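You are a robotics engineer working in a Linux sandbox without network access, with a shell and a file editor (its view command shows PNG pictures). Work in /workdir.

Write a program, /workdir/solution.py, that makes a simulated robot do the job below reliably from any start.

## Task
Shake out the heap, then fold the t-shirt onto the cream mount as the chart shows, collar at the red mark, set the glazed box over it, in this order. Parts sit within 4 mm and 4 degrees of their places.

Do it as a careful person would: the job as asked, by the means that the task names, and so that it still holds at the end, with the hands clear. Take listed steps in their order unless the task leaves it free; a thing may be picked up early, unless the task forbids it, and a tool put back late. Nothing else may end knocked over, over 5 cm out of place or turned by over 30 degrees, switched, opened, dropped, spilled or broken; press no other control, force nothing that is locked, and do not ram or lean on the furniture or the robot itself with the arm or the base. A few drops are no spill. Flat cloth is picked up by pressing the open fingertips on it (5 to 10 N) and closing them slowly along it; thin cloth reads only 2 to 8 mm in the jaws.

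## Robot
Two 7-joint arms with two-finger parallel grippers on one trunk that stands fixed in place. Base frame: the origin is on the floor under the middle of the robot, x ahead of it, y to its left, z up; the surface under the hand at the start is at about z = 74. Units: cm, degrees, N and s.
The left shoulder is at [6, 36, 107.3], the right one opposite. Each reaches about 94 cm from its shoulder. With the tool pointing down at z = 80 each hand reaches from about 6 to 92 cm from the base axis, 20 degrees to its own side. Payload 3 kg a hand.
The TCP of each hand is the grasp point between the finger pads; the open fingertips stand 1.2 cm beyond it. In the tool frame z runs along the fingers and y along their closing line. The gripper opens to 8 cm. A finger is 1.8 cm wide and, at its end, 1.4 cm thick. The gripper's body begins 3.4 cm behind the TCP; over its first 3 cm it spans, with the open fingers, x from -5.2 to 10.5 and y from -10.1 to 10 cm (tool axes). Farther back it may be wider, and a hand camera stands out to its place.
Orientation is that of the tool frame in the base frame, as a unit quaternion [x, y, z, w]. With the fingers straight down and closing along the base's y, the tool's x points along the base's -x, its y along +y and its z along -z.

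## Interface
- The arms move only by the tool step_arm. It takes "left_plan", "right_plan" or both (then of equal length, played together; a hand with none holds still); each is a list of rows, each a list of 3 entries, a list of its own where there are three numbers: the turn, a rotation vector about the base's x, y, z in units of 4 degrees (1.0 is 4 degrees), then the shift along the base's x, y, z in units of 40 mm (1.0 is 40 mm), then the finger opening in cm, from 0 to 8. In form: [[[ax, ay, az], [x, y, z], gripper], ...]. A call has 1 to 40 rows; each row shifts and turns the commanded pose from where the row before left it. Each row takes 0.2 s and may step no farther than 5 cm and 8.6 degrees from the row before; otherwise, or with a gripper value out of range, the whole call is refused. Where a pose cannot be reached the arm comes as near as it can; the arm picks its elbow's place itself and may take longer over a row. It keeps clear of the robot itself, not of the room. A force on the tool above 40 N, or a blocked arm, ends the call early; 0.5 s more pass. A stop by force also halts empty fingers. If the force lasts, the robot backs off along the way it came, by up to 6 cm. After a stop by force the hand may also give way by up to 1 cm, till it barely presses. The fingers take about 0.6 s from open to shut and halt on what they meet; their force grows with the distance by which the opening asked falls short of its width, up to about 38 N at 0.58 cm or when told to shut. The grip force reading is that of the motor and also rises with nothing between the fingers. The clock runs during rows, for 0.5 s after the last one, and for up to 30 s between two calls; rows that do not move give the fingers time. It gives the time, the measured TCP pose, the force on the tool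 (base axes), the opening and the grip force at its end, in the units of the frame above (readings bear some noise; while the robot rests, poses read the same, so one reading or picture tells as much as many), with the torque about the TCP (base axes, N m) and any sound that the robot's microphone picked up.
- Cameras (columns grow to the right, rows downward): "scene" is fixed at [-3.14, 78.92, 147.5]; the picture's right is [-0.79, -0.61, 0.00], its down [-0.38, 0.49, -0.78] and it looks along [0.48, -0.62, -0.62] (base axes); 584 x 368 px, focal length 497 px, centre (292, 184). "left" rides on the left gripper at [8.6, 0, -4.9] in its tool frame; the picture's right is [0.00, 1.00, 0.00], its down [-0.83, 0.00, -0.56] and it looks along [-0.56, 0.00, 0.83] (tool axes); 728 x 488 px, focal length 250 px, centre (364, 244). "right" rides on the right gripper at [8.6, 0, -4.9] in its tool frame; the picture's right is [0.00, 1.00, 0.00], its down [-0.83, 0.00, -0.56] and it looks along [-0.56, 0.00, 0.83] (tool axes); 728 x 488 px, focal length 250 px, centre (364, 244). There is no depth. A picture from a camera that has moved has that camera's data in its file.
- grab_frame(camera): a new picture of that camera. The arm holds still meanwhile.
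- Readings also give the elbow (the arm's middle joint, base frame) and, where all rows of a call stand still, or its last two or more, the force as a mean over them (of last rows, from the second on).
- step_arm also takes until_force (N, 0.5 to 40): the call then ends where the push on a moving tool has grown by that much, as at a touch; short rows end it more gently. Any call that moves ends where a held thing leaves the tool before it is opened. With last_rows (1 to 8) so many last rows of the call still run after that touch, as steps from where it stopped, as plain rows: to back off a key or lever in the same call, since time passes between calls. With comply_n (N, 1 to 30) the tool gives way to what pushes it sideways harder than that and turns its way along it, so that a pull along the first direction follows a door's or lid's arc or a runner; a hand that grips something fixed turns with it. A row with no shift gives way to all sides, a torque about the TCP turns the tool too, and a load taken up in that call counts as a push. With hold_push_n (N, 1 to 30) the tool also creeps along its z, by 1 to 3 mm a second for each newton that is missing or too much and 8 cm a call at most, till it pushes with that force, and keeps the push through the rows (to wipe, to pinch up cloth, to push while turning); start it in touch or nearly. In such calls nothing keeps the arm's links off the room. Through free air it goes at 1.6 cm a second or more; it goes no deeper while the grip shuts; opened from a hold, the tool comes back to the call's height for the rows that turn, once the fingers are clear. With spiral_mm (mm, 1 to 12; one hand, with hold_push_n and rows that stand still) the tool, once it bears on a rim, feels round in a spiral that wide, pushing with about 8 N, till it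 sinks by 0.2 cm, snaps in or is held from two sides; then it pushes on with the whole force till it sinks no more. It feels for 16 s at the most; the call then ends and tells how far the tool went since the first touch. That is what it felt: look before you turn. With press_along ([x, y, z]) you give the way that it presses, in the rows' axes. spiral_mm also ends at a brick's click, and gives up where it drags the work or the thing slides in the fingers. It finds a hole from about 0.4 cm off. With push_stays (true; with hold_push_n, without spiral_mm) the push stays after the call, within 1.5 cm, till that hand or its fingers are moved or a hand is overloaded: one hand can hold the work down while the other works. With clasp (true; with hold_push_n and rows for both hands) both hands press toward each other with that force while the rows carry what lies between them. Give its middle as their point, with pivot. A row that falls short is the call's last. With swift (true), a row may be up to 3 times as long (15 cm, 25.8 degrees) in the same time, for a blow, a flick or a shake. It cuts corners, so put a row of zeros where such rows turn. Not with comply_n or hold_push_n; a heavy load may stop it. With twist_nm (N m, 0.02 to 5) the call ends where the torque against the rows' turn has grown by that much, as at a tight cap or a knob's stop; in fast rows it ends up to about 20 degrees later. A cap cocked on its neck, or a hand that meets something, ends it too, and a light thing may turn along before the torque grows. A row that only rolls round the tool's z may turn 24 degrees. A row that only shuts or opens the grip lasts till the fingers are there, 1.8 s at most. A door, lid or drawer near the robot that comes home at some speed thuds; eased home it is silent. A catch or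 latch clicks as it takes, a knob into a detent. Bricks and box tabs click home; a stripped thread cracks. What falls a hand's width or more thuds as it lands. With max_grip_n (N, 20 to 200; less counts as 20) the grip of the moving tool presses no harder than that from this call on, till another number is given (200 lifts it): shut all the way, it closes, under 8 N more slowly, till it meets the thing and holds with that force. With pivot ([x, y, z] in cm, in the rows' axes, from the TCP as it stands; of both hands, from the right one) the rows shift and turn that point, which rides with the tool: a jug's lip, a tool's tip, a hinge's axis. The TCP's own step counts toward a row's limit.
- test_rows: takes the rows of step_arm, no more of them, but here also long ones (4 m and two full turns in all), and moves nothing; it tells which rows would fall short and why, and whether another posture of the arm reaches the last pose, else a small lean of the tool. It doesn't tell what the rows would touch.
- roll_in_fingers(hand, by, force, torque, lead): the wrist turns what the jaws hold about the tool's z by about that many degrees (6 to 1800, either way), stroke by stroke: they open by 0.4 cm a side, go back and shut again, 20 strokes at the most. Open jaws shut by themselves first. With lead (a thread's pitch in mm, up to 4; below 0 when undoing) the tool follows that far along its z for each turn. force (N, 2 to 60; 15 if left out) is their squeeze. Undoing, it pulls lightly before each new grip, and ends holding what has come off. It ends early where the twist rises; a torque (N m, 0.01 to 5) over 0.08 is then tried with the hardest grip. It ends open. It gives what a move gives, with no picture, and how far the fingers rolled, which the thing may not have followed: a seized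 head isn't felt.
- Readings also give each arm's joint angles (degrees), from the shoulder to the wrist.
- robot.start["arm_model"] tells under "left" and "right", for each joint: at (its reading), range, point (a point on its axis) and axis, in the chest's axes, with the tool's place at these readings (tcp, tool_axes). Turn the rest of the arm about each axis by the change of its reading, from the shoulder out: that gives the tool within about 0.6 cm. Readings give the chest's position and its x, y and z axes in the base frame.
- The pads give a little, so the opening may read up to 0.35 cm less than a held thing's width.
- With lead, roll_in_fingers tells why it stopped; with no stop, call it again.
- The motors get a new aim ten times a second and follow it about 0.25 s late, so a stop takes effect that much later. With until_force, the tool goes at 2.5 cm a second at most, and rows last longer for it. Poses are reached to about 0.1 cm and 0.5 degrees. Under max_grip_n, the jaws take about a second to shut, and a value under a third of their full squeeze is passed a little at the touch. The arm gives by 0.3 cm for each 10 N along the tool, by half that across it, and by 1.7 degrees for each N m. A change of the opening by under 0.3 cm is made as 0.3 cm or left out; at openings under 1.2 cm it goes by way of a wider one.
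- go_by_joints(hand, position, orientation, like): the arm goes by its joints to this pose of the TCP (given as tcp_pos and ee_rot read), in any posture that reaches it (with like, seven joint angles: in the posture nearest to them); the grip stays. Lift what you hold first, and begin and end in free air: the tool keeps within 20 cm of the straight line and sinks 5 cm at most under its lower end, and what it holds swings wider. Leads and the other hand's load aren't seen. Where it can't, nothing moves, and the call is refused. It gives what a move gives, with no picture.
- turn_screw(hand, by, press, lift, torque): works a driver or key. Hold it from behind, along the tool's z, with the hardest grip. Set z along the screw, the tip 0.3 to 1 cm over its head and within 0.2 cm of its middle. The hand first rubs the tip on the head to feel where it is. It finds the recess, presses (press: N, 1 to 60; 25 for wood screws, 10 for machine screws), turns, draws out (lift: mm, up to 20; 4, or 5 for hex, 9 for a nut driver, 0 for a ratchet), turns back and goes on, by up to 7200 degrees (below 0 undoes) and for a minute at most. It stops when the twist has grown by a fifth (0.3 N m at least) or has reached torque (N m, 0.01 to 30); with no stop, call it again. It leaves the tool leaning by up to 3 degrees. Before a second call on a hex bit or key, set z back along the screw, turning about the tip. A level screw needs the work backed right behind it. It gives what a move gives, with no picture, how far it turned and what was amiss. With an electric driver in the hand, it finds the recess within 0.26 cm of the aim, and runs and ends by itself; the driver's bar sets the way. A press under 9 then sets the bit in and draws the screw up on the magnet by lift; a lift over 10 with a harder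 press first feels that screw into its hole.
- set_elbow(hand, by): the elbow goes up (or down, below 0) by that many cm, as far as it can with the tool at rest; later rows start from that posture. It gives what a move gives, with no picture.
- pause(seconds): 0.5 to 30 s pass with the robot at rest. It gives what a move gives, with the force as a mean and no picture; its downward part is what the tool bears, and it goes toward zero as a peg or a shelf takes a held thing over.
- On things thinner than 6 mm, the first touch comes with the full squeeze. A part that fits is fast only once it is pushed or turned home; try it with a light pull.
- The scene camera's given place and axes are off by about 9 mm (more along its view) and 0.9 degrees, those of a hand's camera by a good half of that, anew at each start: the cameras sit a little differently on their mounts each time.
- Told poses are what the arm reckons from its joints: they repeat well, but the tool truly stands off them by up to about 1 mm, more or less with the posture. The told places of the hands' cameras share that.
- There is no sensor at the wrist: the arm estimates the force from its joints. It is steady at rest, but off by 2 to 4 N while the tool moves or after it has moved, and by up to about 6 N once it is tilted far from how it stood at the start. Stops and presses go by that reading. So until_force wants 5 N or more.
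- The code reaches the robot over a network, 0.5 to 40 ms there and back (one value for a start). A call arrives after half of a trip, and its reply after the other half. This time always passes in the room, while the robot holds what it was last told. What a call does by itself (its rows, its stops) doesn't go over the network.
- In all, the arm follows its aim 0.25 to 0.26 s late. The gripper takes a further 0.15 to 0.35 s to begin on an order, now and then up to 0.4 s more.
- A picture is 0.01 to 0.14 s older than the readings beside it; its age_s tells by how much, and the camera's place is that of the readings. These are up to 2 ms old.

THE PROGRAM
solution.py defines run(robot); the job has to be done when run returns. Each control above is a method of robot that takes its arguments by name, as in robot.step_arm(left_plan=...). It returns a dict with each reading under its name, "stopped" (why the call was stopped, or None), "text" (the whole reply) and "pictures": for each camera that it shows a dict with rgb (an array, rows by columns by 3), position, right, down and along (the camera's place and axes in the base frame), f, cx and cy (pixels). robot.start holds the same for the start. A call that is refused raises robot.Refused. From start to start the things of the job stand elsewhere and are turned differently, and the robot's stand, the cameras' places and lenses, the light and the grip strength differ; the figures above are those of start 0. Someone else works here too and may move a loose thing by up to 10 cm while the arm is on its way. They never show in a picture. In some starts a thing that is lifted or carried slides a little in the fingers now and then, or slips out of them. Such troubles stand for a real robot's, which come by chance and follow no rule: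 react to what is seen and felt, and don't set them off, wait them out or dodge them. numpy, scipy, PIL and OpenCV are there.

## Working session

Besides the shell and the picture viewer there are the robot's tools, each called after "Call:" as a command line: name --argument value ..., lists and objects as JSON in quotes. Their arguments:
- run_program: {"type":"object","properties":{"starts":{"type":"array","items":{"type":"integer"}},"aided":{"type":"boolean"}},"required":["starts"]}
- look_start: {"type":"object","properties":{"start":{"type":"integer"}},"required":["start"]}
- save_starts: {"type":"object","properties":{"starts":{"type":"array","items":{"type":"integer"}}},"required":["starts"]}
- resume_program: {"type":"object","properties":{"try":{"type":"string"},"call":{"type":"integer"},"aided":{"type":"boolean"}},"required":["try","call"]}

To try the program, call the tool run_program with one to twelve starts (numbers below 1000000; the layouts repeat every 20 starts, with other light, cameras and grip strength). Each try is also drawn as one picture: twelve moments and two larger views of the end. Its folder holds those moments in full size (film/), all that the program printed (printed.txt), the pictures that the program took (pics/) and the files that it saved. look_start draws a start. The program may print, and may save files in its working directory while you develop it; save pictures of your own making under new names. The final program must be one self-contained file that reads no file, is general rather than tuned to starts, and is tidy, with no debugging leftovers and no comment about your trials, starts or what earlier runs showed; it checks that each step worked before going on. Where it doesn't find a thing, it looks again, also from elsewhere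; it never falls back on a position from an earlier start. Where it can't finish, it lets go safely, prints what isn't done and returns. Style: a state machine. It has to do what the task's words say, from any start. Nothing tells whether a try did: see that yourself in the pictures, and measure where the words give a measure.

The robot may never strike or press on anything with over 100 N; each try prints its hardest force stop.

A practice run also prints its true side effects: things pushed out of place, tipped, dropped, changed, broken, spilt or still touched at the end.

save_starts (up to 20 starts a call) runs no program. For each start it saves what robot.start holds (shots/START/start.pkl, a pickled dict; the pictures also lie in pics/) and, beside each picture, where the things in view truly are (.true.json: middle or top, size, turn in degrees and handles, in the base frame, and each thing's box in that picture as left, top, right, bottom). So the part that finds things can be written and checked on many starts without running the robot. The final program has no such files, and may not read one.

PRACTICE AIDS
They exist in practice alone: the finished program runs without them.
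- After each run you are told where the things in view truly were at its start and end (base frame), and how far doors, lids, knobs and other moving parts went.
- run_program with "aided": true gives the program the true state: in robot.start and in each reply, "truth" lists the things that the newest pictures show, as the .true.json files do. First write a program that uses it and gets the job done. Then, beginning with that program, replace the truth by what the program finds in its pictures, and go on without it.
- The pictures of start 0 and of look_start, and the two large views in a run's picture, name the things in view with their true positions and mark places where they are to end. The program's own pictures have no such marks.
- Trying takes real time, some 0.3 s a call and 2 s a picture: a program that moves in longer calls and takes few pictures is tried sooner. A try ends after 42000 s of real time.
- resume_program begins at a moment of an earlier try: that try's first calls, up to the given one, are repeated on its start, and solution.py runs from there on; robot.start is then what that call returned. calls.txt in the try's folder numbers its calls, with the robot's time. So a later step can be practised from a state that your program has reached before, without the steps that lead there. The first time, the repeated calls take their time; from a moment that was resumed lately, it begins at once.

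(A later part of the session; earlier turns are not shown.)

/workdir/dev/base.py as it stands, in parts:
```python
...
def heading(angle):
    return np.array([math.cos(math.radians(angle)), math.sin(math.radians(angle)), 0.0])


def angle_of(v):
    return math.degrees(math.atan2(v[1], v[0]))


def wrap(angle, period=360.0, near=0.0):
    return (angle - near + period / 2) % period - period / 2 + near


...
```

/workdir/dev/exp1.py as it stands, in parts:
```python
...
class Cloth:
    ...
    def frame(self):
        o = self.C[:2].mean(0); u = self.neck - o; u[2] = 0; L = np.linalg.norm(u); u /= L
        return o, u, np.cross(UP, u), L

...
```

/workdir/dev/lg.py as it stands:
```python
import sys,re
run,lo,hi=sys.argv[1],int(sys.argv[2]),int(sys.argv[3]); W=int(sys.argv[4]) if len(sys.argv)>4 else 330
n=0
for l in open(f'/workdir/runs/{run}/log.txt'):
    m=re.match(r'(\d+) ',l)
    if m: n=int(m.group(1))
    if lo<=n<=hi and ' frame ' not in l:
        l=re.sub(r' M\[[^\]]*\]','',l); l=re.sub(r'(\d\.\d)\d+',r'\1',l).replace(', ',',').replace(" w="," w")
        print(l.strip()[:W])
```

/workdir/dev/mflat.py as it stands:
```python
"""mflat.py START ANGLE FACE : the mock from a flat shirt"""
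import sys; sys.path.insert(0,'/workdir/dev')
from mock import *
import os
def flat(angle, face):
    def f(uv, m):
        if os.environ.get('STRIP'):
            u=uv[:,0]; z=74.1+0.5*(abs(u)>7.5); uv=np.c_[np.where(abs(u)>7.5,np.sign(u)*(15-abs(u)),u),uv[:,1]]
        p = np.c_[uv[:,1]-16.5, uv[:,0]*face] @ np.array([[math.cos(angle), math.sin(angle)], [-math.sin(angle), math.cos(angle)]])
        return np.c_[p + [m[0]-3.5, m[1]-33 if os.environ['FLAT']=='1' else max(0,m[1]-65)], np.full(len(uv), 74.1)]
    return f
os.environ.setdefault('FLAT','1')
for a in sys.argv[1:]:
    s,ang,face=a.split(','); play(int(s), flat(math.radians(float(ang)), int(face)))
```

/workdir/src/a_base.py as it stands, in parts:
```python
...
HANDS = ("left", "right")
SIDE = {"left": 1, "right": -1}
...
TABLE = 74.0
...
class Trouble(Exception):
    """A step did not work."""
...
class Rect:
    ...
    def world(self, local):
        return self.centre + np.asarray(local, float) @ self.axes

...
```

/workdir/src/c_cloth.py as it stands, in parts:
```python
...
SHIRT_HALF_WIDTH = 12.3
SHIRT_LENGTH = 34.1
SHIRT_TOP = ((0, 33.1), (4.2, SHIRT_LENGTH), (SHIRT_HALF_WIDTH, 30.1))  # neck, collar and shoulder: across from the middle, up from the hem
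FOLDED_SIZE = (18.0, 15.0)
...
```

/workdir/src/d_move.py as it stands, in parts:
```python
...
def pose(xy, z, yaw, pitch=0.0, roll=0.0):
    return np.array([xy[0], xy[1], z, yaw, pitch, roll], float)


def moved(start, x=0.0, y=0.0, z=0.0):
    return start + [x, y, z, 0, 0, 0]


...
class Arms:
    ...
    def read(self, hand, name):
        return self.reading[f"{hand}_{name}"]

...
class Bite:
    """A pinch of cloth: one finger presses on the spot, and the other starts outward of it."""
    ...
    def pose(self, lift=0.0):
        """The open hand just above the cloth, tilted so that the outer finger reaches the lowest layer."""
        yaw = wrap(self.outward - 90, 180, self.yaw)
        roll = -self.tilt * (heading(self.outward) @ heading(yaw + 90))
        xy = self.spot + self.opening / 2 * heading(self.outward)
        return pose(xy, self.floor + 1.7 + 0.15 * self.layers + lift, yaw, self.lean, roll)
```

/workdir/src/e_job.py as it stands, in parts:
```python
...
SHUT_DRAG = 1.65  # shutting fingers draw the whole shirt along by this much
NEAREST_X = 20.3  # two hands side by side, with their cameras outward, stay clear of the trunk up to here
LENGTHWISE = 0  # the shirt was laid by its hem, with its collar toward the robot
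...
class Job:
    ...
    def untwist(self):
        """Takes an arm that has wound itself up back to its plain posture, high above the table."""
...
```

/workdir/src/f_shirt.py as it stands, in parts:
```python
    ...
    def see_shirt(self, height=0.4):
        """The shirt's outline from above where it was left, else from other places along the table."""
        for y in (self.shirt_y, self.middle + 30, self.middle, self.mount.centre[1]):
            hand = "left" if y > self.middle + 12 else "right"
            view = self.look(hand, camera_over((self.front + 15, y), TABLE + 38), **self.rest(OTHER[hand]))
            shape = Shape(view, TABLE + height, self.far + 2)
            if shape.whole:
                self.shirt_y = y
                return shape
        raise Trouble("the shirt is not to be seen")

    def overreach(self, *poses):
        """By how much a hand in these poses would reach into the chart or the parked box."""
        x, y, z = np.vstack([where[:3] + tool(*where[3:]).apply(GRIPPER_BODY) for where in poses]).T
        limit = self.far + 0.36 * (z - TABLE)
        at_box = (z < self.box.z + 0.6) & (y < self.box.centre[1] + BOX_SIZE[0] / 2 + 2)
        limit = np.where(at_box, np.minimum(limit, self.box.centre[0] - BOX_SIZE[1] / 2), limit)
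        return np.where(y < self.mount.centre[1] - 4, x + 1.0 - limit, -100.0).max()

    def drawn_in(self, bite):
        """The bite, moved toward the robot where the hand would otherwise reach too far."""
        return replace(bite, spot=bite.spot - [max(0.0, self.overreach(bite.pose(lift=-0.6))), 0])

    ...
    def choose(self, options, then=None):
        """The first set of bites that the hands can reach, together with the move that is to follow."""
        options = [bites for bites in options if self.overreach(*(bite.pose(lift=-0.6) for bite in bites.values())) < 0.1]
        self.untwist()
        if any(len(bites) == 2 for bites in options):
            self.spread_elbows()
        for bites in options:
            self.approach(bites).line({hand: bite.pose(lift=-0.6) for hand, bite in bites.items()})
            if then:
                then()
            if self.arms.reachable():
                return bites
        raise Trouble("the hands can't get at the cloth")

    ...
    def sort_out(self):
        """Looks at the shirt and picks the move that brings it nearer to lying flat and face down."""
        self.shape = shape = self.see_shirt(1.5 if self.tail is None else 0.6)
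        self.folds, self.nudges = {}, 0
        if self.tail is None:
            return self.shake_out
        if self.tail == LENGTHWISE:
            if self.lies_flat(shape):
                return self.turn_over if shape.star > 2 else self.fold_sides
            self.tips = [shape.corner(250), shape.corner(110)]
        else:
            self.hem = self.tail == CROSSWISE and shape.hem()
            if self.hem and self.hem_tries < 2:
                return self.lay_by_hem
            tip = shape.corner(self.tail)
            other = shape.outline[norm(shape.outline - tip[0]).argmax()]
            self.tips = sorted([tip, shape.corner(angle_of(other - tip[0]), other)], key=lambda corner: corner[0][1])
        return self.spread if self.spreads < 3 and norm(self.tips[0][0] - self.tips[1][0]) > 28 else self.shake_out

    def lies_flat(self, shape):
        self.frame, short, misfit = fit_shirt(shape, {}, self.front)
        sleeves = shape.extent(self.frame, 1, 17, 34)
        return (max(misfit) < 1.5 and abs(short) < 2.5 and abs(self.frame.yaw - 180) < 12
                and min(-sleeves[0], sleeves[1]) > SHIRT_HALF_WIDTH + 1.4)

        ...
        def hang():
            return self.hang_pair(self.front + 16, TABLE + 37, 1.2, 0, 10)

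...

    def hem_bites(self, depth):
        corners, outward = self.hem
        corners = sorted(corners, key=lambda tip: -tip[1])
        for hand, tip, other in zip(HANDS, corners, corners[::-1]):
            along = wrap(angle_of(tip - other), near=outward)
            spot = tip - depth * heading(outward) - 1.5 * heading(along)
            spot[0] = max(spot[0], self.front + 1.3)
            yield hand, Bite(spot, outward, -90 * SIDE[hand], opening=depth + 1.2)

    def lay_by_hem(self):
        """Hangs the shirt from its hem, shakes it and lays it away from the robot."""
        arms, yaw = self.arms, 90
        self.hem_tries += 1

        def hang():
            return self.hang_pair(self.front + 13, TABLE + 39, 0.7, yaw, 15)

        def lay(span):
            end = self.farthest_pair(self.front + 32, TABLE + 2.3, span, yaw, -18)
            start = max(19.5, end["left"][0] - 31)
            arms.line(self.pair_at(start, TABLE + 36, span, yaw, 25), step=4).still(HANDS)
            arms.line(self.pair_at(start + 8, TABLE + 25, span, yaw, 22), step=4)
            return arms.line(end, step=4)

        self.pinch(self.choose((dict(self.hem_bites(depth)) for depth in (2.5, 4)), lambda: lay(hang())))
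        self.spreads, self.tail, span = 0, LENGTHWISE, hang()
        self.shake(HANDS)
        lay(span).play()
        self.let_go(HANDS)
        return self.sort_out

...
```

```bash
cd /workdir; cat -n src/f_shirt.py | sed -n 230,430p
```

```text
   230	        self.shake(HANDS)
   231	        lay(span).play()
   232	        self.let_go(HANDS)
   233	        return self.sort_out
   234	
   235	    def side_bites(self, side):
   236	        """Ways to take one side of the flat shirt: one hand at the sleeve's tip, the other at the hem's corner."""
   237	        shape, frame = self.shape, self.frame
   238	        outward, own = frame.yaw + 90 * side, "right" if side > 0 else "left"
   239	
   240	        def spot(v, depth):
   241	            return frame.world((v, shape.extent(frame, 1, v - 1, v + 1)[side > 0] - side * depth))
   242	
   243	        tip = shape.corner(outward, frame.world((24, side * 18)), 9)[0]
   244	        sleeve = spot(np.clip(frame.local(tip)[0], 22.5, 26), 2.8)
   245	        for hand in (own, OTHER[own]):
   246	            ease = easing_pitch(hand, sleeve + 1.8 * heading(outward))
   247	            for sleeve_lean, hem_lean in product((ease, ease / 2), (17, 10)) if ease > 6 else product([ease], (10, 17, 3)):
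   248	                yield {hand: Bite(sleeve, outward, 0, sleeve_lean, 3.6),
   249	                       OTHER[hand]: self.drawn_in(Bite(spot(2.0, 2.3), outward, 0, hem_lean, 3.6))}
   250	
   251	    def turn_side(self, side, aside):
   252	        """Queues the way of the pinched side: up till the shirt hangs, and down toward the other side."""
   253	        arms, hangs, ends, high = self.arms, {}, {}, TABLE + 24.5 - 1.5 * (self.failed["turn_over"] % 4)
   254	        hem = self.front + 32 - max(0.0, self.overreach(pose((self.front + 30, self.middle), TABLE + 2, 0, 10)))
   255	        for hand, start in arms.pose.items():
   256	            v, u = self.frame.local(start) * [1, side] - [0, 1.8]
   257	            hangs[hand] = pose((hem - v, self.middle - side * aside), high + u, 0, np.interp(hem - v, [30, 36, 45], [12, 0, 8]))
   258	            end = np.array([hem - v, self.middle + side * (22 - aside + u)])
   259	            ends[hand] = pose(end, TABLE + 2.1, 0, max(min(start[4], 10), easing_pitch(hand, end + (0, 2.5 * side))))
   260	        return arms.shift(HANDS, step=3.5, z=5).line(hangs, step=5.5).still(HANDS).line(ends, step=4)
   261	
   262	    def turn_over(self):
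   263	        """The shirt lies face up: lifts it by its left side and lays it down toward the right."""
   264	        wipe = (0, -2.5)
   265	        self.pinch(self.choose(self.side_bites(-1), lambda: self.turn_side(-1, 18) and self.leave(HANDS, wipe)), self.shape)
   266	        self.turn_side(-1, 18).play()
   267	        self.let_go(HANDS, wipe)
   268	        return self.sort_out
   269	
   270	    # ---- folding
   271	
   272	    def fold_over(self, crease, inward, landing, lean=0.0):
   273	        """Queues arcs that carry the pinched cloth over a crease to its mirror image, ending at the landing height."""
   274	        starts = self.arms.pose
   275	        radii = {hand: (crease - start[:2]) @ heading(inward) for hand, start in starts.items()}
   276	        rows = max(8, math.ceil(1.1 * max(radii.values())))
   277	        for share in np.arange(1, rows + 1) / rows:
   278	            cos, sin = heading(180 * share)
   279	            self.arms.row({hand: starts[hand] + [*(radius * max(2 * share, 1 - cos) * heading(inward)),
   280	                                                 0.8 * radius * sin + (landing - starts[hand][2]) * min(1, 3 * share),
   281	                                                 0, 0, SIDE[hand] * lean * max(0.0, 2 * share - 1)]
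   282	                           for hand, radius in radii.items()})
   283	        return self.arms
   284	
   285	    def fold_sides(self):
   286	        """Folds one side in with its sleeve, the better spread one first."""
   287	        self.shape = shape = self.see_shirt()
   288	        self.frame, self.short, misfit = frame, _, _ = fit_shirt(shape, self.folds, self.front)
   289	        reach = dict(zip((-1, 1), np.abs(shape.extent(frame, 1, 0, SHIRT_LENGTH))))
   290	        if max(misfit) > 2.2 or abs(self.short) > 3 + 2 * self.nudges or any(reach[side] > half + 2.2 for side, half in self.folds.items()):
   291	            return self.sort_out
   292	        if len(self.folds) == 2:
   293	            return self.slide_strip if self.overhang() > 0.3 and self.nudges < 3 else self.fold_top
   294	        side = -next(iter(self.folds)) if self.folds else max(reach, key=reach.get)
   295	        outward, half = heading(frame.yaw + 90 * side), FOLDED_SIZE[1] / 2 - 0.25
   296	        if self.folds:  # takes the shirt back to the middle of the work place
   297	            pull = np.clip((self.middle - frame.world((17, 0))[1]) * outward[1] - 1, 0, 6)
   298	        else:  # draws a tucked sleeve out from under the other side
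   299	            pull = 6.0 * (reach[-side] < 17)
   300	
   301	        def fold():
   302	            self.arms.shift(HANDS, step=1.5, x=pull * outward[0], y=pull * outward[1], z=0.1 * pull)
   303	            crease = frame.world((0, side * (half + SHUT_DRAG + 0.93 * pull)))
   304	            return self.fold_over(crease, angle_of(-outward), TABLE + 2.1 + 0.3 * len(self.folds))
   305	
   306	        self.pinch(self.choose(self.side_bites(side), lambda: fold() and self.leave(HANDS, -3 * outward)), shape)
   307	        self.folds[side] = half
   308	        fold().play()
   309	        self.let_go(HANDS, -3 * outward)
   310	        return self.fold_sides
   311	
   312	    def top_bites(self, lean):
   313	        """A bite at each upper corner of the strip, where all its layers end together."""
   314	        shape, frame, depth = self.shape, self.frame, 4.0
   315	        low, high = shape.extent(frame, 1, 27 - self.short, 30 - self.short)
   316	        for hand in HANDS:
   317	            across = (low + high) / 2 - SIDE[hand] * max(6.1, (high - low) / 2 - 1)
   318	            v = shape.extent(frame, 0, across - 0.4, across + 0.4)[1] - depth
   319	            yield hand, Bite(frame.world((v, across)), frame.yaw, -90 * SIDE[hand], -lean, depth + 1.2, layers=4, tilt=5)
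   320	
   321	    def overhang(self):
   322	        """By how much the outer fingers would stand beyond the table's edge, where they can't lift the cloth."""
   323	        return self.front + 0.9 - min(bite.spot[0] - bite.opening for _, bite in self.top_bites(0))
   324	
   325	    def slide_strip(self):
   326	        """Slides the strip away from the table's edge."""
   327	        spot, yaw = self.frame.world((14, 0)), self.frame.yaw - 180
   328	        self.nudges += 1
   329	        self.press_slide("left" if spot[1] > self.middle else "right", pose(spot, TABLE + 2.1, yaw),
   330	                         spot + (self.overhang() + 0.1) * heading(yaw), yaw)
   331	        return self.fold_sides
   332	
   333	    def fold_top(self):
   334	        """Turns the upper half over onto the lower one. To stay clear of the chart, the strip is first drawn
   335	        back, the hands lean as they land, and they wipe only as far as there is room."""
   336	        arms, frame, landing, lean = self.arms, self.frame, TABLE + 3.3, 18
   337	        inward = -heading(frame.yaw)
   338	        crease = frame.world((SHIRT_LENGTH - self.short - FOLDED_SIZE[0] + 2.1, 0))
   339	        starts = {hand: bite.pose() for hand, bite in self.top_bites(2)}
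   340	        beyond = self.overreach(*(p + [*(2 * ((crease - p[:2]) @ inward) * inward), landing + 1 - p[2], 0, 0, lean * SIDE[hand]]
   341	                                  for hand, p in starts.items()))
   342	        room = min(p[0] for p in starts.values()) - NEAREST_X - self.failed["fold_top"] % 4
   343	        length = np.clip(room - beyond, 0, 5.5)
   344	        wipe, back = (*(length * inward), 1.0), -inward * max(1.5, beyond + length)
   345	
   346	        def fold():
   347	            arms.shift(HANDS, step=1.3, x=back[0], y=back[1], z=0.4)
   348	            return self.fold_over(crease + back, frame.yaw + 180, landing, lean)
   349	
   350	        options = (dict(self.top_bites(apart)) for apart in (2, 5, 8, 12))
   351	        self.pinch(self.choose(options, lambda: fold() and self.leave(HANDS, wipe)), self.shape)
   352	        fold().play()
   353	        self.let_go(HANDS, wipe, opening=2)
   354	        self.strokes = 0
   355	        return self.smooth_collar
   356	
   357	    def smooth_collar(self):
   358	        """Strokes the collar down, as the pinch may have left it curled back, till it measures flat."""
   359	        packet, _ = fit_packet(self.see_shirt(1.5), 0)
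   360	        hand = "left" if packet.centre[1] > self.middle + 6 else "right"
   361	        if self.strokes:
   362	            views = [self.look(hand, camera_over(packet.centre - (back, 0), TABLE + 26), **self.rest(OTHER[hand])) for back in (9, 1)]
   363	            most, highest = np.percentile(collar_heights(views, packet), [75, 90])
   364	            if highest < 3.8 or self.strokes >= 3:
   365	                return self.carry_shirt if most < 3.6 else self.sort_out
   366	        start, end = (pose(packet.world((packet.size[0] / 2 + v, 0)), TABLE + height - 0.2 * self.strokes, packet.yaw, -13)
   367	                      for v, height in ((-9, 4.1), (3, 3.6)))
   368	        self.strokes += 1
   369	        self.travel({hand: moved(start, z=3), **self.rest(OTHER[hand])}, gap=7).line({hand: start}, step=1.5)
   370	        self.arms.line({hand: moved(end, x=-max(0.0, self.overreach(end)))}, step=1.5).shift([hand], step=2, z=4).play()
   371	        return self.smooth_collar
   372	
   373	    def see_mount(self):
   374	        mount, view = self.find("left", find_mount, self.mount.centre, 31, "mount", **self.rest("right"))
   375	        self.mount = replace(mount, yaw=wrap(mount.yaw, 180))
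   376	        return view
   377	
   378	    def floor_at(self, spot):
   379	        return MOUNT_TOP if (np.abs(self.mount.local(spot)) < np.array(MOUNT_SIZE) / 2 + 4).all() else TABLE
   380	
   381	    def carry_shirt(self):
   382	        """Draws the folded shirt by its side along the table and up onto the mount; lifted, it would fall open."""
   383	        arms, shape = self.arms, self.see_shirt(1.5)
   384	        packet, neat = fit_packet(shape, 0)
   385	        if not neat:
   386	            return self.sort_out
   387	        self.see_mount()
   388	        along = -0.4 - self.failed["carry_shirt"] % 4
   389	        held = np.array([along, shape.extent(packet, 1, along - 1, along + 1)[1] - 4])
   390	        spot, goal = packet.world(held), self.mount.world(held + [0.85, 1.1])
   391	        bite = Bite(spot, packet.yaw + 90, 0, opening=5, layers=7, tilt=11, floor=self.floor_at(spot))
   392	        self.pinch(self.choose([{"left": bite}]), shape)
   393	        arms.shift(["left"], step=0.3, z=0.5).play()
   394	        if arms.read("left", "finger_gap") < 0.32:
   395	            self.let_go_aside()
   396	            raise Trouble("only the upper half of the folded shirt is between the fingers")
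   397	        for before, height, step in ((40, 3.6, 2.0), (24, 4.4, 2.5), (12, 5.1, 1.5), (-0.3, 4.7, 1.5), (0, 3.8, 0.7)):
   398	            if before <= 0 or goal[1] - before > spot[1] + 6:
   399	                arms.line({"left": pose(goal - (0, before), TABLE + height, self.mount.yaw)}, step=step)
   400	        self.shirt_y, self.nudges = (spot[1] + goal[1]) / 2, 0
   401	        arms.play()
   402	        self.shirt_y = self.mount.centre[1]
   403	        self.check_hold(["left"])
   404	        self.let_go_aside()
   405	        return self.centre_shirt
   406	
   407	    def centre_shirt(self):
   408	        """Checks the folded shirt on the mount, and slides it till it lies square in the middle."""
   409	        shape = Shape(self.see_mount(), MOUNT_TOP + 1.5, self.mount.centre[0] + 15)
   410	        if not shape.whole or shape.centre[1] < self.mount.centre[1] - 6:
   411	            return self.carry_shirt
   412	        packet, neat = fit_packet(shape, self.mount.yaw)
   413	        goal = self.mount.world((0.6, 0))  # the folded end holds more of the cloth than the collar's
   414	        off, askew = norm(packet.centre - goal), abs(packet.yaw - self.mount.yaw)
   415	        if neat and off < 0.32 + 0.1 * self.nudges and askew < 2.5 + 0.5 * self.nudges:
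   416	            return self.fetch_box
   417	        if self.nudges >= (7 if neat else 2):
   418	            return self.sort_out
   419	        self.nudges += 1
   420	        self.press_slide("left", pose(packet.world((-2.5, 0)), MOUNT_TOP + 2.4, packet.yaw), goal - 2.5 * self.mount.axes[0], self.mount.yaw)
   421	        return self.centre_shirt
```

```bash
cd /workdir; cat src/g_box.py src/h_run.py; cat dev/mk.sh dev/exp_c.py
```

```text
    # ---- the box

    def grip_wall(self, hand, box, facing, pitch=0.0):
        """Takes the rim in the middle of the wall that faces this way; returns the box as last seen."""
        arms = self.arms

        def grip(seen, lift, lean):
            normal = wrap(seen.yaw, 90, facing)
            depth = np.abs(seen.axes @ heading(normal)) @ seen.size / 2 - BOX_WALL / 2
            return pose(seen.centre + depth * heading(normal), seen.z + grip_height(pitch) + lift, normal - 90, lean)

        box = fit_rect(self.look(hand, grip(box, 5, 28), gap=4), box, sides=2)
        if not box:
            raise Trouble("the box is no longer where it was seen")
        arms.line({hand: grip(box, 3, pitch)}).still([hand]).play()
        arms.line({hand: grip(box, 0, pitch)}, step=0.7).still([hand]).still([hand], gap=0).play()
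        if abs(arms.read(hand, "finger_gap") - BOX_WALL) > 0.4:
            raise Trouble("the rim is not between the fingers")
        return box

    def slide_box(self, hand, box, route):
        """Slides the gripped box through (centre, turn from its first yaw) waypoints, tipped a little so it can't jam."""
        start, arm = self.arms.pose[hand], self.arms.pose[hand][:2] - box.centre
        here, tip = np.append(box.centre, 0.0), np.array([0, 0, 0.75, 0, 0, 2.0])
        self.arms.line({hand: start + tip}, step=0.4)
        for centre, turn in route:
            there = np.append(centre, turn)
            rows = math.ceil(max(norm((there - here)[:2]) / 2.5, abs(there[2] - here[2]) / 7, 0.5))
            for x, y, angle in np.linspace(here, there, rows + 1)[1:]:
                xy = [x, y] + norm(arm) * heading(angle_of(arm) + angle)
                self.arms.row({hand: pose(xy, start[2], start[3] + angle, start[4]) + tip})
            here = there
        self.arms.still([hand]).line({hand: self.arms.pose[hand] - 0.85 * tip}, step=0.4).play()
        if self.arms.read(hand, "finger_gap") < 0.6:
            raise Trouble("the box slipped from the fingers")
        self.box = replace(box, centre=here[:2], yaw=box.yaw + here[2])

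    def leave_box(self, hand):
        self.arms.still([hand], gap=3.5).shift([hand], z=5, step=2.5).play()

    def park_box(self):
        """Slides the box into the far right corner, long wall to the robot: that frees the table for the shirt."""
        corner = np.array([self.back - BOX_SIZE[1] / 2 - 2, self.bay[1]])
        box, view = self.find("right", find_box, self.box.centre, 38, "box")
        self.box, askew = box, wrap(90 - box.yaw, 180)
        if box.centre[0] > corner[0] - 2.5 and box.centre[1] < corner[1] + 5:
            view = self.look("right", camera_over((self.front + 22, self.middle - 5), TABLE + 42, pitch=10))
            self.far = free_depth(view, self.front, self.right + 3, self.middle + 28)
            return self.sort_out
        if box.centre[0] > self.bay[0] + 4 or (norm(box.centre - self.bay) < 3 and abs(askew) < 10):
            box = self.grip_wall("right", box, 180)
            askew = wrap(askew, 90)
            self.slide_box("right", box, [((box.centre[0], corner[1]), askew), (corner, askew)])
        else:
            facing = wrap(box.yaw, 90, 100)
            box = self.grip_wall("right", box, facing)
            turn = wrap(askew, 180, 135 - facing)
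            clear, square = (box.centre[0], min(box.centre[1], self.bay[1] + 3)), max(0, 90 - facing)
            route = [(clear, 0), (clear, square), (self.bay, square), (self.bay, turn)]
            self.slide_box("right", box, route + [(corner, turn)] if facing + turn > 135 else route)
        self.leave_box("right")
        return self.park_box

    def fetch_box(self):
        """Slides the box out of its corner to where the left hand can take its long wall."""
        self.untwist()
        box = self.box = self.find("right", find_box, self.box.centre, 38, "box")[0]
        if box.centre[0] > self.front + 26 and box.centre[1] < self.bay[1] + 12:
            facing = wrap(box.yaw, 90, 180 if box.centre[0] > self.bay[0] + 4 else 110)
            box = self.grip_wall("right", box, facing)
            turn = 90 - facing
            route = [(self.bay, 0), (self.bay, turn), (self.bay + [-11, 3], turn), (self.bay + [-12, 14], turn)]
            self.slide_box("right", box, route)
            self.leave_box("right")
        return self.set_box

    def tilted(self, foot, z, yaw, angle):
        """The left hand's pose when the box stands on its right lower edge, whose middle is at foot."""
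        rim = [0, BOX_SIZE[1] - BOX_WALL / 2, BOX_HEIGHT + grip_height(CARRY_PITCH)]
        offset = (about(UP, yaw) * about([1, 0, 0], angle)).apply(rim)
        return {"left": pose(foot + offset[:2], z + offset[2], yaw, CARRY_PITCH, angle)}

    def set_box(self):
        """Brings the box beside the mount with the left hand, and sets it over the shirt from there."""
        self.see_mount()
        self.travel({"right": pose((self.front + 20, self.right - 18), TABLE + 32, 20)}).play()
        self.box, _ = self.find("left", find_box, self.box.centre, 38, "box")
        box = self.grip_wall("left", self.box, wrap(self.box.yaw, 180) + 90, CARRY_PITCH)
        self.slide_box("left", box, [(self.mount.world((-3, -27)), wrap(self.mount.yaw - box.yaw, 180))])
        return self.hoist_box(self.mount.world((-3, -27 - BOX_SIZE[1] / 2)), TABLE, self.mount.yaw)

    def reset_box(self):
        """Takes the box up again from where it rests on the mount's edge or on the shirt."""
        box = self.grip_wall("left", self.box, self.box.yaw + 90, CARRY_PITCH)
        return self.hoist_box(box.world((0, -BOX_SIZE[1] / 2)), self.foot_height, box.yaw)

    def hoist_box(self, foot, floor, yaw):
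        """The rim gives too little hold to carry the box level: it is tipped up, carried hanging and tipped down.

        Still slightly tipped, it is then stirred in a shrinking spiral, so that it drops round the mount.
        """
        arms, mount, steep = self.arms, self.mount, 70
        seat, across, clear = mount.world((0, -BOX_SIZE[1] / 2)), mount.axes[1], max(floor, BACK_TOP) + 1
        for angle in (1.5, 4, 8, *range(13, steep, 6), steep, steep, steep):
            arms.row(self.tilted(foot, floor - 0.15 * min(1, angle / 8), yaw, angle))
        arms.line(self.tilted(foot, clear, yaw, steep), step=0.7)
        arms.line(self.tilted(seat + 0.3 * across, clear, mount.yaw, steep), step=2.0, turn=4).still(["left"], rows=2)
        for angle in (*range(steep, 10, -4), 8, 6, 6, 6):
            height, inward = np.interp(angle, [25, 58, steep], [-0.2, 0, 0.7]), np.interp(angle, [10, 30], [0, 0.3])
            arms.row(self.tilted(seat + inward * across, BACK_TOP + height, mount.yaw, angle))
        for share in np.linspace(0, 1, 20):
            arms.row(self.tilted(seat + (0.5 - 0.35 * share) * heading(-90 + 855 * share), BACK_TOP - 0.2, mount.yaw, 6))
        arms.row(self.tilted(seat + 0.2 * across, BACK_TOP - 0.2, mount.yaw, 6)).play_or_back_out("left")
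        for angle in (4.5, 3, 2, 1.5, 1, 0.4, 0.4):
            arms.row(self.tilted(seat + 0.2 * across, BACK_TOP - 0.2 * angle / 6, mount.yaw, angle))
        with suppress(Trouble):  # a touch ends it; check_box tells what it rests on
            arms.send(until_force=18)
        self.leave_box("left")
        self.box = replace(self.box, centre=mount.centre)
        return self.check_box

    def check_box(self):
        """Measures the rim's corners: the box is set where it stands level on the back, round the mount."""
        box, _ = self.find("left", lambda view: find_box(view, BACK_TOP), self.box.centre, 36, "box")
        views = [self.look("left", camera_over(box.centre + offset, box.z + 24)) for offset in ((-4, 8), (4, 0), (-4, -8))]
        box, rim = rim_heights(views, replace(box, yaw=wrap(box.yaw, 180)))
        self.box, self.foot_height = replace(box, z=rim[::2].mean()), rim[1::2].mean() - BOX_HEIGHT
        raised = rim - BOX_HEIGHT - BACK_TOP
        if norm(box.centre - self.mount.centre) < 0.8 and abs(box.yaw - self.mount.yaw) < 3 and raised.max() < 0.35:
            return None
        return self.set_box if raised.max() < -0.45 else self.reset_box

    # ---- when a step has failed

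    def release_all(self):
        """Puts down the cloth that the hands hold, over the table, and takes them up and apart."""
        arms = self.arms
        arms.forget()
        shut = [hand for hand in HANDS if arms.gap[hand] == 0]
        drop = min((arms.pose[hand][2] for hand in shut), default=0) - MOUNT_TOP - 2.5
        if drop > 5 and any(0.08 < arms.read(hand, "finger_gap") < 0.75 for hand in shut):
            with suppress(Trouble):
                arms.shift(shut, step=4.5, x=self.front + 16 - np.mean([arms.pose[hand][0] for hand in shut]), z=-drop).send()
        arms.still(HANDS, gap=3.5).shift(HANDS, step=1.5, z=2.5)
        self.withdraw(HANDS)
        for hand in sorted(HANDS, key=lambda hand: -arms.pose[hand][0]):  # where one arm is stuck, both stop
            self.withdraw([hand])

    def withdraw(self, hands):
        """Takes the hands up and to their own sides."""
        arms = self.arms
        arms.line({hand: within_reach(hand, moved(arms.pose[hand], z=max(0.0, TABLE + 14 - arms.pose[hand][2]))) for hand in hands}, step=3)
        aside = {hand: SIDE[hand] * np.clip(20 + (self.middle - arms.pose[hand][1]) * SIDE[hand], 0, 25) for hand in hands}
        arms.line({hand: within_reach(hand, moved(arms.pose[hand], y=y)) for hand, y in aside.items()}, step=4.9).send()

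    def recover(self, state):
        """Frees the hands; returns the state from which to go on after this one has failed."""
        for step in (self.release_all, self.untwist):
            with suppress(Trouble):
                step()
        spreading = state in (self.shake_out, self.spread, self.lay_by_hem, self.turn_over)
        folding = state in (self.fold_sides, self.slide_strip, self.fold_top, self.smooth_collar, self.carry_shirt)
        if (spreading or folding) and self.failed[state.__name__] % 4 == 0:  # begins anew
            self.tail = None
            return self.sort_out
        if spreading:
            self.spreads += 1
            return self.sort_out
        if state in (self.slide_strip, self.fold_top):
            return self.fold_sides
        return self.check_box if state in (self.set_box, self.reset_box) else state

    def undone(self, state):
        """What is left of the job in this state."""
        if state in (self.fetch_box, self.set_box, self.reset_box, self.check_box):
            return "the box is not set over the shirt"
        return "the shirt is not folded onto the mount, and the box is not set over it"

    def work(self):
        """Goes from state to state till the job is done, or till trying on is of no use."""
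        state, visits = self.survey, Counter()
        while state:
            name = state.__name__
            visits[name] += 1
            worn_out = self.pinches >= MOST_PINCHES and state == self.sort_out
            if worn_out or self.failed[name] >= MOST_FAILURES or visits[name] > MOST_VISITS.get(name, 40):
                print(f"Not done: {self.undone(state)}.")
                return
            try:
                state = state()
                self.failed[name] = 0
            except (Trouble, ValueError) as trouble:  # the latter where a picture holds nothing to measure
                print(f"{name}: {trouble}")
                self.failed[name] += 1
                state = self.recover(state)
        print("Done: the folded shirt lies on the mount, under the box.")


def run(robot):
    Job(robot).work()
#!/bin/bash
cd /workdir; cat src/*.py dev/hooks.py dev/$1 > solution.py; python3 -m pyflakes solution.py 2>/dev/null; python3 -c "import ast;ast.parse(open('solution.py').read())"; date


import functools
JOB = [None]
fmt = lambda v: "(%.1f %.1f y%.1f s%.1fx%.1f)" % (*v.centre, v.yaw, *v.size) if isinstance(v, Rect) else str(np.round(v, 1).tolist())


class Timeout(Exception):
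    pass


def logged(fn, label):
    def f(shape, *a):
        out = fn(shape, *a)
        job, t = JOB[0], truth("shirt") or {}
        if label == "pk" and os.environ.get("NEAT"): out = out[0], True
        if label == "rim":
            say(job, "  rim", fmt(out[0]), np.round(out[1], 2).tolist())
        elif label == "ch":
            say(job, "  ch #%d %s true top %s neck %s" % (job.robot.calls, np.percentile(out, [75, 90]).round(1), t.get("top_z"), t.get("neck", [0] * 3)[2]))
            if os.environ.get("NEAT"): out = out * 0
        elif label == "pk":
            say(job, "  pk #%d A%.0f st%.0f" % (job.robot.calls, shape.area, shape.star), fmt(out[0]), out[1], "true", np.round(np.subtract(t.get("centre", [0, 0])[:2], (truth("cream") or {}).get("centre", [0, 0])[:2]), 1).tolist(), t.get("top_z"))
        else:
            say(job, "  fit%d #%d st%.0f" % (len(a[0]), job.robot.calls, shape.star), "%.1f %.1f y%.0f" % (*out[0].centre, out[0].yaw), fmt(out[1]), fmt(out[2]), fmt(shape.extent(out[0], 1, 17, 34)))
        return out
    return f


fit_shirt, fit_packet, rim_heights = logged(fit_shirt, "fit"), logged(fit_packet, "pk"), logged(rim_heights, "rim")
collar_heights = logged(collar_heights, "ch")


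class Dev(Job):
    def check_hold(self, hands):
        if self.tail == LENGTHWISE and len(self.folds) == 2:
            for h in hands: self.view(h)
            print("g", *(self.arms.read(h, "finger_gap") for h in hands), end=" ")
        super().check_hold(hands)


def staged(name):
    plain = getattr(Job, name)

    @functools.wraps(plain)
    def state(self):
        if os.environ.get("FLAT") and name == "sort_out" and not self.pinches: self.tail, self.shirt_y, self.pinches = int(os.environ.get("TAIL", 0)), self.middle, 1
        if os.environ.get("STRIP") and name == "sort_out" and not hasattr(self, "folds"):
            self.folds = {1: 7.5, -1: 7.5}
            return self.fold_sides
        w = time.time() - T0
        if w > CAPS[0] and name in ("shake_out", "spread") or w > CAPS[1] and name in ("lay_by_hem", "turn_over") or w > CAPS[2] and name in ("fold_sides", "fold_top"):
            raise Timeout
        self.robot.log.write("STATE %s\n" % name)
        try:
            nxt = plain(self)
        except Trouble as e:
            print("t=%.0f w=%d #%d TROUBLE" % (self.arms.reading["time"], time.time() - T0, self.robot.calls), end=" ")
            self.robot.log.write("TROUBLE %s %s\n" % (e, hands_line(self.arms)))
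            raise
        if name in ("shake_out", "spread"): print(name[:2], end=" ")
        elif name in ("lay_by_hem", "turn_over", "slide_strip", "fold_top", "carry_shirt", "set_box", "reset_box"): print(name, end=" ")
        return nxt
    setattr(Dev, name, state)


CAPS = (7200, 9300, 12500)
for _n in "survey park_box sort_out shake_out spread lay_by_hem turn_over fold_sides slide_strip fold_top smooth_collar carry_shirt centre_shirt fetch_box set_box reset_box check_box".split():
    staged(_n)


def run(robot):
    job = JOB[0] = Dev(Spy(robot))
    try:
        job.work()
    except Timeout:
        say(job, "out of time")
```

```bash
cd /workdir; python3 - <<'EOF'
import re
def sub(path, old, new):
    s = open(path).read()
    assert s.count(old) == 1, (path, old, s.count(old))
    open(path, "w").write(s.replace(old, new))
F = "src/f_shirt.py"
sub(F, 'if arms.read("left", "finger_gap") < 0.32:', 'if arms.read("left", "finger_gap") < 0.55:')
sub(F, 'raise Trouble("only the upper half of the folded shirt is between the fingers")', 'raise Trouble("not all layers of the folded shirt are between the fingers")')
sub(F, '''        outward, half = heading(frame.yaw + 90 * side), FOLDED_SIZE[1] / 2 - 0.25
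''', '''        outward, half = heading(frame.yaw + 90 * side), FOLDED_SIZE[1] / 2 - 0.4
        slack = 0.2 * np.clip(SLEEVE_REACH - reach[side], 0, 3)  # a tucked sleeve gives way before the body follows
''')
sub(F, 'crease = frame.world((0, side * (half + SHUT_DRAG + 0.93 * pull)))', 'crease = frame.world((0, side * (half - slack + SHUT_DRAG + 0.93 * pull)))')
sub("src/c_cloth.py", 'SHIRT_LENGTH = 34.1\n', 'SLEEVE_REACH = 20.3\nSHIRT_LENGTH = 34.1\n')
sub("src/e_job.py", 'NEAREST_X = 20.3', 'NEAREST_X = 21.5')
sub(F, 'abs(short) < 2.5 and', 'abs(short) < 2.0 and')
sub(F, '''        """The shirt's outline from above where it was left, else from other places along the table."""
''', '''        """The shirt's outline from above where it was left, else from other places along the table."""
        self.untwist()
''')
sub(F, 'goal = self.mount.world((0.6, 0))', 'goal = self.mount.world((0.7, -0.25))')
sub(F, 'self.mount.world(held + [0.85, 1.1])', 'self.mount.world(held + [0.9, 0.8])')
EOF
grep -n "take_posture" -A8 src/d_move.py | head -20; ls runs | tail -3; ls runs/024* | head -20; python3 dev/lg.py 2>&1 | head
```

```text
132:    def take_posture(self, hand, like):
133-        """Brings the arm's joints near to these angles, with the hand where it is or close by."""
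134-        for offset in ((0, 0, 0), (0, 3 * SIDE[hand], 4), (-3, 0, 7)):
135-            where = moved(self.pose[hand], *offset)
136-            with suppress(Trouble):
137-                return self.call(self.robot.go_by_joints, hand=hand, position=where[:3].tolist(),
138-                                 orientation=tool(*where[3:]).as_quat().tolist(), like=like)
139-
140-    def call(self, control, **arguments):
mock_start6
mock_start7
mock_start8
runs/024_start900:
calls.txt
film.png
log.txt
printed.txt
solution.py

runs/024_start901:
calls.txt
film.png
log.txt
printed.txt
solution.py

runs/024_start902:
calls.txt
film.png
log.txt
printed.txt
solution.py
Traceback (most recent call last):
  File "/workdir/dev/lg.py", line 2, in <module>
    run,lo,hi=sys.argv[1],int(sys.argv[2]),int(sys.argv[3]); W=int(sys.argv[4]) if len(sys.argv)>4 else 330
              ~~~~~~~~^^^
IndexError: list index out of range
```

```bash
cd /workdir; python3 - <<'EOF'
def sub(path, old, new):
    s = open(path).read()
    assert s.count(old) == 1, (path, old, s.count(old))
    open(path, "w").write(s.replace(old, new))
F = "src/f_shirt.py"
sub("src/d_move.py", '''        for offset in ((0, 0, 0), (0, 3 * SIDE[hand], 4), (-3, 0, 7)):
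            where = moved(self.pose[hand], *offset)
''', '''        start = moved(self.pose[hand], z=max(0.0, TABLE + 13 - self.pose[hand][2]))
        for offset in ((0, 0, 0), (0, 3 * SIDE[hand], 4), (-3, 0, 7)):
            where = moved(start, *offset)
''')
sub(F, '''    def drawn_in(self, bite):''', '''    def has_room(self, bites):
        return self.overreach(*(bite.pose(lift=-0.6) for bite in bites.values())) < 0.1

    def drawn_in(self, bite):''')
sub(F, '''        options = [bites for bites in options if self.overreach(*(bite.pose(lift=-0.6) for bite in bites.values())) < 0.1]
''', '''        options = [bites for bites in options if self.has_room(bites)]
''')
sub(F, '''            if self.hem and self.hem_tries < 2:
''', '''            if self.hem and self.hem_tries < 2 and any(map(self.has_room, self.hem_bites())):
''')
sub(F, '''    def hem_bites(self, depth):
        corners, outward = self.hem
        corners = sorted(corners, key=lambda tip: -tip[1])
        for hand, tip, other in zip(HANDS, corners, corners[::-1]):
            along = wrap(angle_of(tip - other), near=outward)
            spot = tip - depth * heading(outward) - 1.5 * heading(along)
            spot[0] = max(spot[0], self.front + 1.3)
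            yield hand, Bite(spot, outward, -90 * SIDE[hand], opening=depth + 1.2)
''', '''    def hem_bites(self):
        """Ways to take the hem by its two corners."""
        corners, outward = self.hem
        corners = sorted(corners, key=lambda tip: -tip[1])
        for depth in (2.5, 4):
            bites = {}
            for hand, tip, other in zip(HANDS, corners, corners[::-1]):
                spot = tip - depth * heading(outward) - 1.5 * heading(angle_of(tip - other))
                spot[0] = max(spot[0], self.front + 1.3)
                bites[hand] = Bite(spot, outward, -90 * SIDE[hand], opening=depth + 1.2)
            yield bites
''')
sub(F, '''self.choose((dict(self.hem_bites(depth)) for depth in (2.5, 4)), lambda: lay(hang()))''', '''self.choose(self.hem_bites(), lambda: lay(hang()))''')
EOF
diff -r src src_v24; bash dev/mk.sh exp_c.py; cd dev; NEAT=1 STRIP=1 FLAT=2 timeout 500 python3 mflat.py 3,180,1 2>&1 | tail -30
```

```text
diff -r src/c_cloth.py src_v24/c_cloth.py
6d5
< SLEEVE_REACH = 20.3
diff -r src/d_move.py src_v24/d_move.py
134d133
<         start = moved(self.pose[hand], z=max(0.0, TABLE + 13 - self.pose[hand][2]))
136c135
<             where = moved(start, *offset)
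---
>             where = moved(self.pose[hand], *offset)
diff -r src/e_job.py src_v24/e_job.py
10c10
< NEAREST_X = 21.5  # two hands side by side, with their cameras outward, stay clear of the trunk up to here
---
> NEAREST_X = 20.3  # two hands side by side, with their cameras outward, stay clear of the trunk up to here
diff -r src/f_shirt.py src_v24/f_shirt.py
9d8
<         self.untwist()
27,29d25
<     def has_room(self, bites):
<         return self.overreach(*(bite.pose(lift=-0.6) for bite in bites.values())) < 0.1
< 
47c43
<         options = [bites for bites in options if self.has_room(bites)]
---
>         options = [bites for bites in options if self.overreach(*(bite.pose(lift=-0.6) for bite in bites.values())) < 0.1]
159c155
<             if self.hem and self.hem_tries < 2 and any(map(self.has_room, self.hem_bites())):
---
>             if self.hem and self.hem_tries < 2:
169c165
<         return (max(misfit) < 1.5 and abs(short) < 2.0 and abs(self.frame.yaw - 180) < 12
---
>         return (max(misfit) < 1.5 and abs(short) < 2.5 and abs(self.frame.yaw - 180) < 12
208,209c204
<     def hem_bites(self):
<         """Ways to take the hem by its two corners."""
---
>     def hem_bites(self, depth):
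212,218c207,211
<         for depth in (2.5, 4):
<             bites = {}
<             for hand, tip, other in zip(HANDS, corners, corners[::-1]):
<                 spot = tip - depth * heading(outward) - 1.5 * heading(angle_of(tip - other))
<                 spot[0] = max(spot[0], self.front + 1.3)
<                 bites[hand] = Bite(spot, outward, -90 * SIDE[hand], opening=depth + 1.2)
<             yield bites
---
>         for hand, tip, other in zip(HANDS, corners, corners[::-1]):
>             along = wrap(angle_of(tip - other), near=outward)
>             spot = tip - depth * heading(outward) - 1.5 * heading(along)
>             spot[0] = max(spot[0], self.front + 1.3)
>             yield hand, Bite(spot, outward, -90 * SIDE[hand], opening=depth + 1.2)
235c228
<         self.pinch(self.choose(self.hem_bites(), lambda: lay(hang())))
---
>         self.pinch(self.choose((dict(self.hem_bites(depth)) for depth in (2.5, 4)), lambda: lay(hang())))
302,303c295
<         outward, half = heading(frame.yaw + 90 * side), FOLDED_SIZE[1] / 2 - 0.4
<         slack = 0.2 * np.clip(SLEEVE_REACH - reach[side], 0, 3)  # a tucked sleeve gives way before the body follows
---
>         outward, half = heading(frame.yaw + 90 * side), FOLDED_SIZE[1] / 2 - 0.25
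311c303
<             crease = frame.world((0, side * (half - slack + SHUT_DRAG + 0.93 * pull)))
---
>             crease = frame.world((0, side * (half + SHUT_DRAG + 0.93 * pull)))
398c390
<         spot, goal = packet.world(held), self.mount.world(held + [0.9, 0.8])
---
>         spot, goal = packet.world(held), self.mount.world(held + [0.85, 1.1])
402c394
<         if arms.read("left", "finger_gap") < 0.55:
---
>         if arms.read("left", "finger_gap") < 0.32:
404c396
<             raise Trouble("not all layers of the folded shirt are between the fingers")
---
>             raise Trouble("only the upper half of the folded shirt is between the fingers")
421c413
<         goal = self.mount.world((0.7, -0.25))  # the folded end holds more of the cloth than the collar's
---
>         goal = self.mount.world((0.6, 0))  # the folded end holds more of the cloth than the collar's
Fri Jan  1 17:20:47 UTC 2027
g 1.0 g 1.0 carry_shirt t=715.3 w=33   pk #396 A260 st1 (44.8 54.7 y45.3 s16.3x18.2) True true [1.1, -2.2] 77.9
t=729.1 w=33   pk #401 A260 st1 (44.8 54.8 y44.4 s16.2x18.2) True true [1.1, -2.2] 77.9
t=742.9 w=33   pk #406 A260 st1 (45.1 54.8 y42.7 s15.9x18.3) True true [1.1, -2.2] 77.9
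t=756.5 w=34   pk #411 A260 st1 (44.9 54.6 y45.9 s16.3x18.1) True true [1.1, -2.2] 77.9
t=770.3 w=34   pk #416 A260 st1 (44.9 54.7 y45.2 s16.2x18.2) True true [1.1, -2.2] 77.9
t=784.1 w=34   pk #421 A260 st1 (44.8 54.7 y45.4 s16.4x18.1) True true [1.1, -2.2] 77.9
t=797.9 w=35   pk #426 A259 st1 (44.8 54.7 y45.7 s16.3x17.9) True true [1.1, -2.2] 77.9
t=811.7 w=35   pk #431 A260 st1 (44.9 54.7 y44.9 s16.1x18.1) True true [1.1, -2.2] 77.9
t=812.8 w=35   fit0 #433 st1 53.0 51.2 y166 17.8 [0.9, 2.0, 2.9] [nan, nan]
sh sp lay_by_hem t=880.8 w=39   fit0 #463 st0 56.5 0.0 y180 1.6 [0.2, 0.5, 0.0] [-14.6, 14.6]
t=881.7 w=39   fit0 #465 st0 56.7 0.0 y180 1.3 [0.1, 0.3, 0.1] [-14.6, 14.8]
t=904.6 w=40   fit1 #478 st0 57.1 -7.0 y177 1.5 [0.3, 1.3, 0.3] [-18.5, 7.4]
g 0.45 0.5 t=927.5 w=41   fit2 #493 st0 57.9 -2.5 y179 1.7 [0.4, 0.5, 0.3] [-7.1, 8.1]
g 0.8 0.75 g 0.8 0.75 fold_top t=953.4 w=42   pk #510 A233 st10 (45.7 -2.6 y21.5 s13.7x18.4) True true [1.6, -61.0] 76.1
t=959.0 w=42   pk #513 A233 st10 (45.8 -2.5 y29.7 s14.2x18.1) True true [1.6, -61.0] 76.1
t=961.2 w=43   ch #517 [1.6 1.8] true top 76.1 neck 74.2
t=962.3 w=43   pk #519 A233 st10 (45.8 -2.5 y31.8 s14.2x18.1) True true [1.6, -61.0] 76.1
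      MOCK 465 left hits table/wall [41.7  3.4 75.3]
g 1.0 g 1.0 carry_shirt t=985.7 w=45   pk #533 A223 st0 (45.3 55.4 y-40.0 s13.2x18.7) True true [0.8, -1.2] 77.8
t=998.7 w=45   pk #538 A223 st0 (45.3 55.5 y-35.7 s13.1x18.9) True true [0.8, -1.2] 77.8
t=1011.3 w=46   pk #543 A224 st0 (45.3 55.4 y-39.0 s13.2x18.7) True true [0.8, -1.2] 77.8
t=1024.3 w=46   pk #548 A224 st0 (45.3 55.3 y-39.3 s13.2x18.6) True true [0.8, -1.2] 77.8
t=1037.3 w=46   pk #553 A223 st0 (45.3 55.4 y-35.9 s13.2x18.7) True true [0.8, -1.2] 77.8
t=1049.9 w=47   pk #558 A223 st0 (45.3 55.6 y-32.1 s13.2x19.0) True true [0.8, -1.2] 77.8
t=1062.3 w=47   pk #563 A224 st0 (45.3 55.5 y-33.0 s13.2x19.1) True true [0.8, -1.2] 77.8
t=1074.7 w=47   pk #568 A224 st0 (45.3 55.3 y-40.1 s13.2x18.6) True true [0.8, -1.2] 77.8
t=1075.8 w=47   fit0 #570 st0 52.6 55.5 y179 19.4 [0.6, 2.6, 2.3] [nan, nan]
sh sp sh sh sh sh sp lay_by_hem t=1234.3 w=56   fit0 #643 st0 56.5 0.6 y180 1.6 [0.3, 0.6, 0.7] [-12.3, 14.3]
sh sp sh sp sh sp sp Not done: the shirt is not folded onto the mount, and the box is not set over it.
== mock 3 sim 1384 s, awake 358 s, real 65 s, calls 633 [70.56, -18.99, 77.56] 0.0 [44.  58.5 75. ]
```

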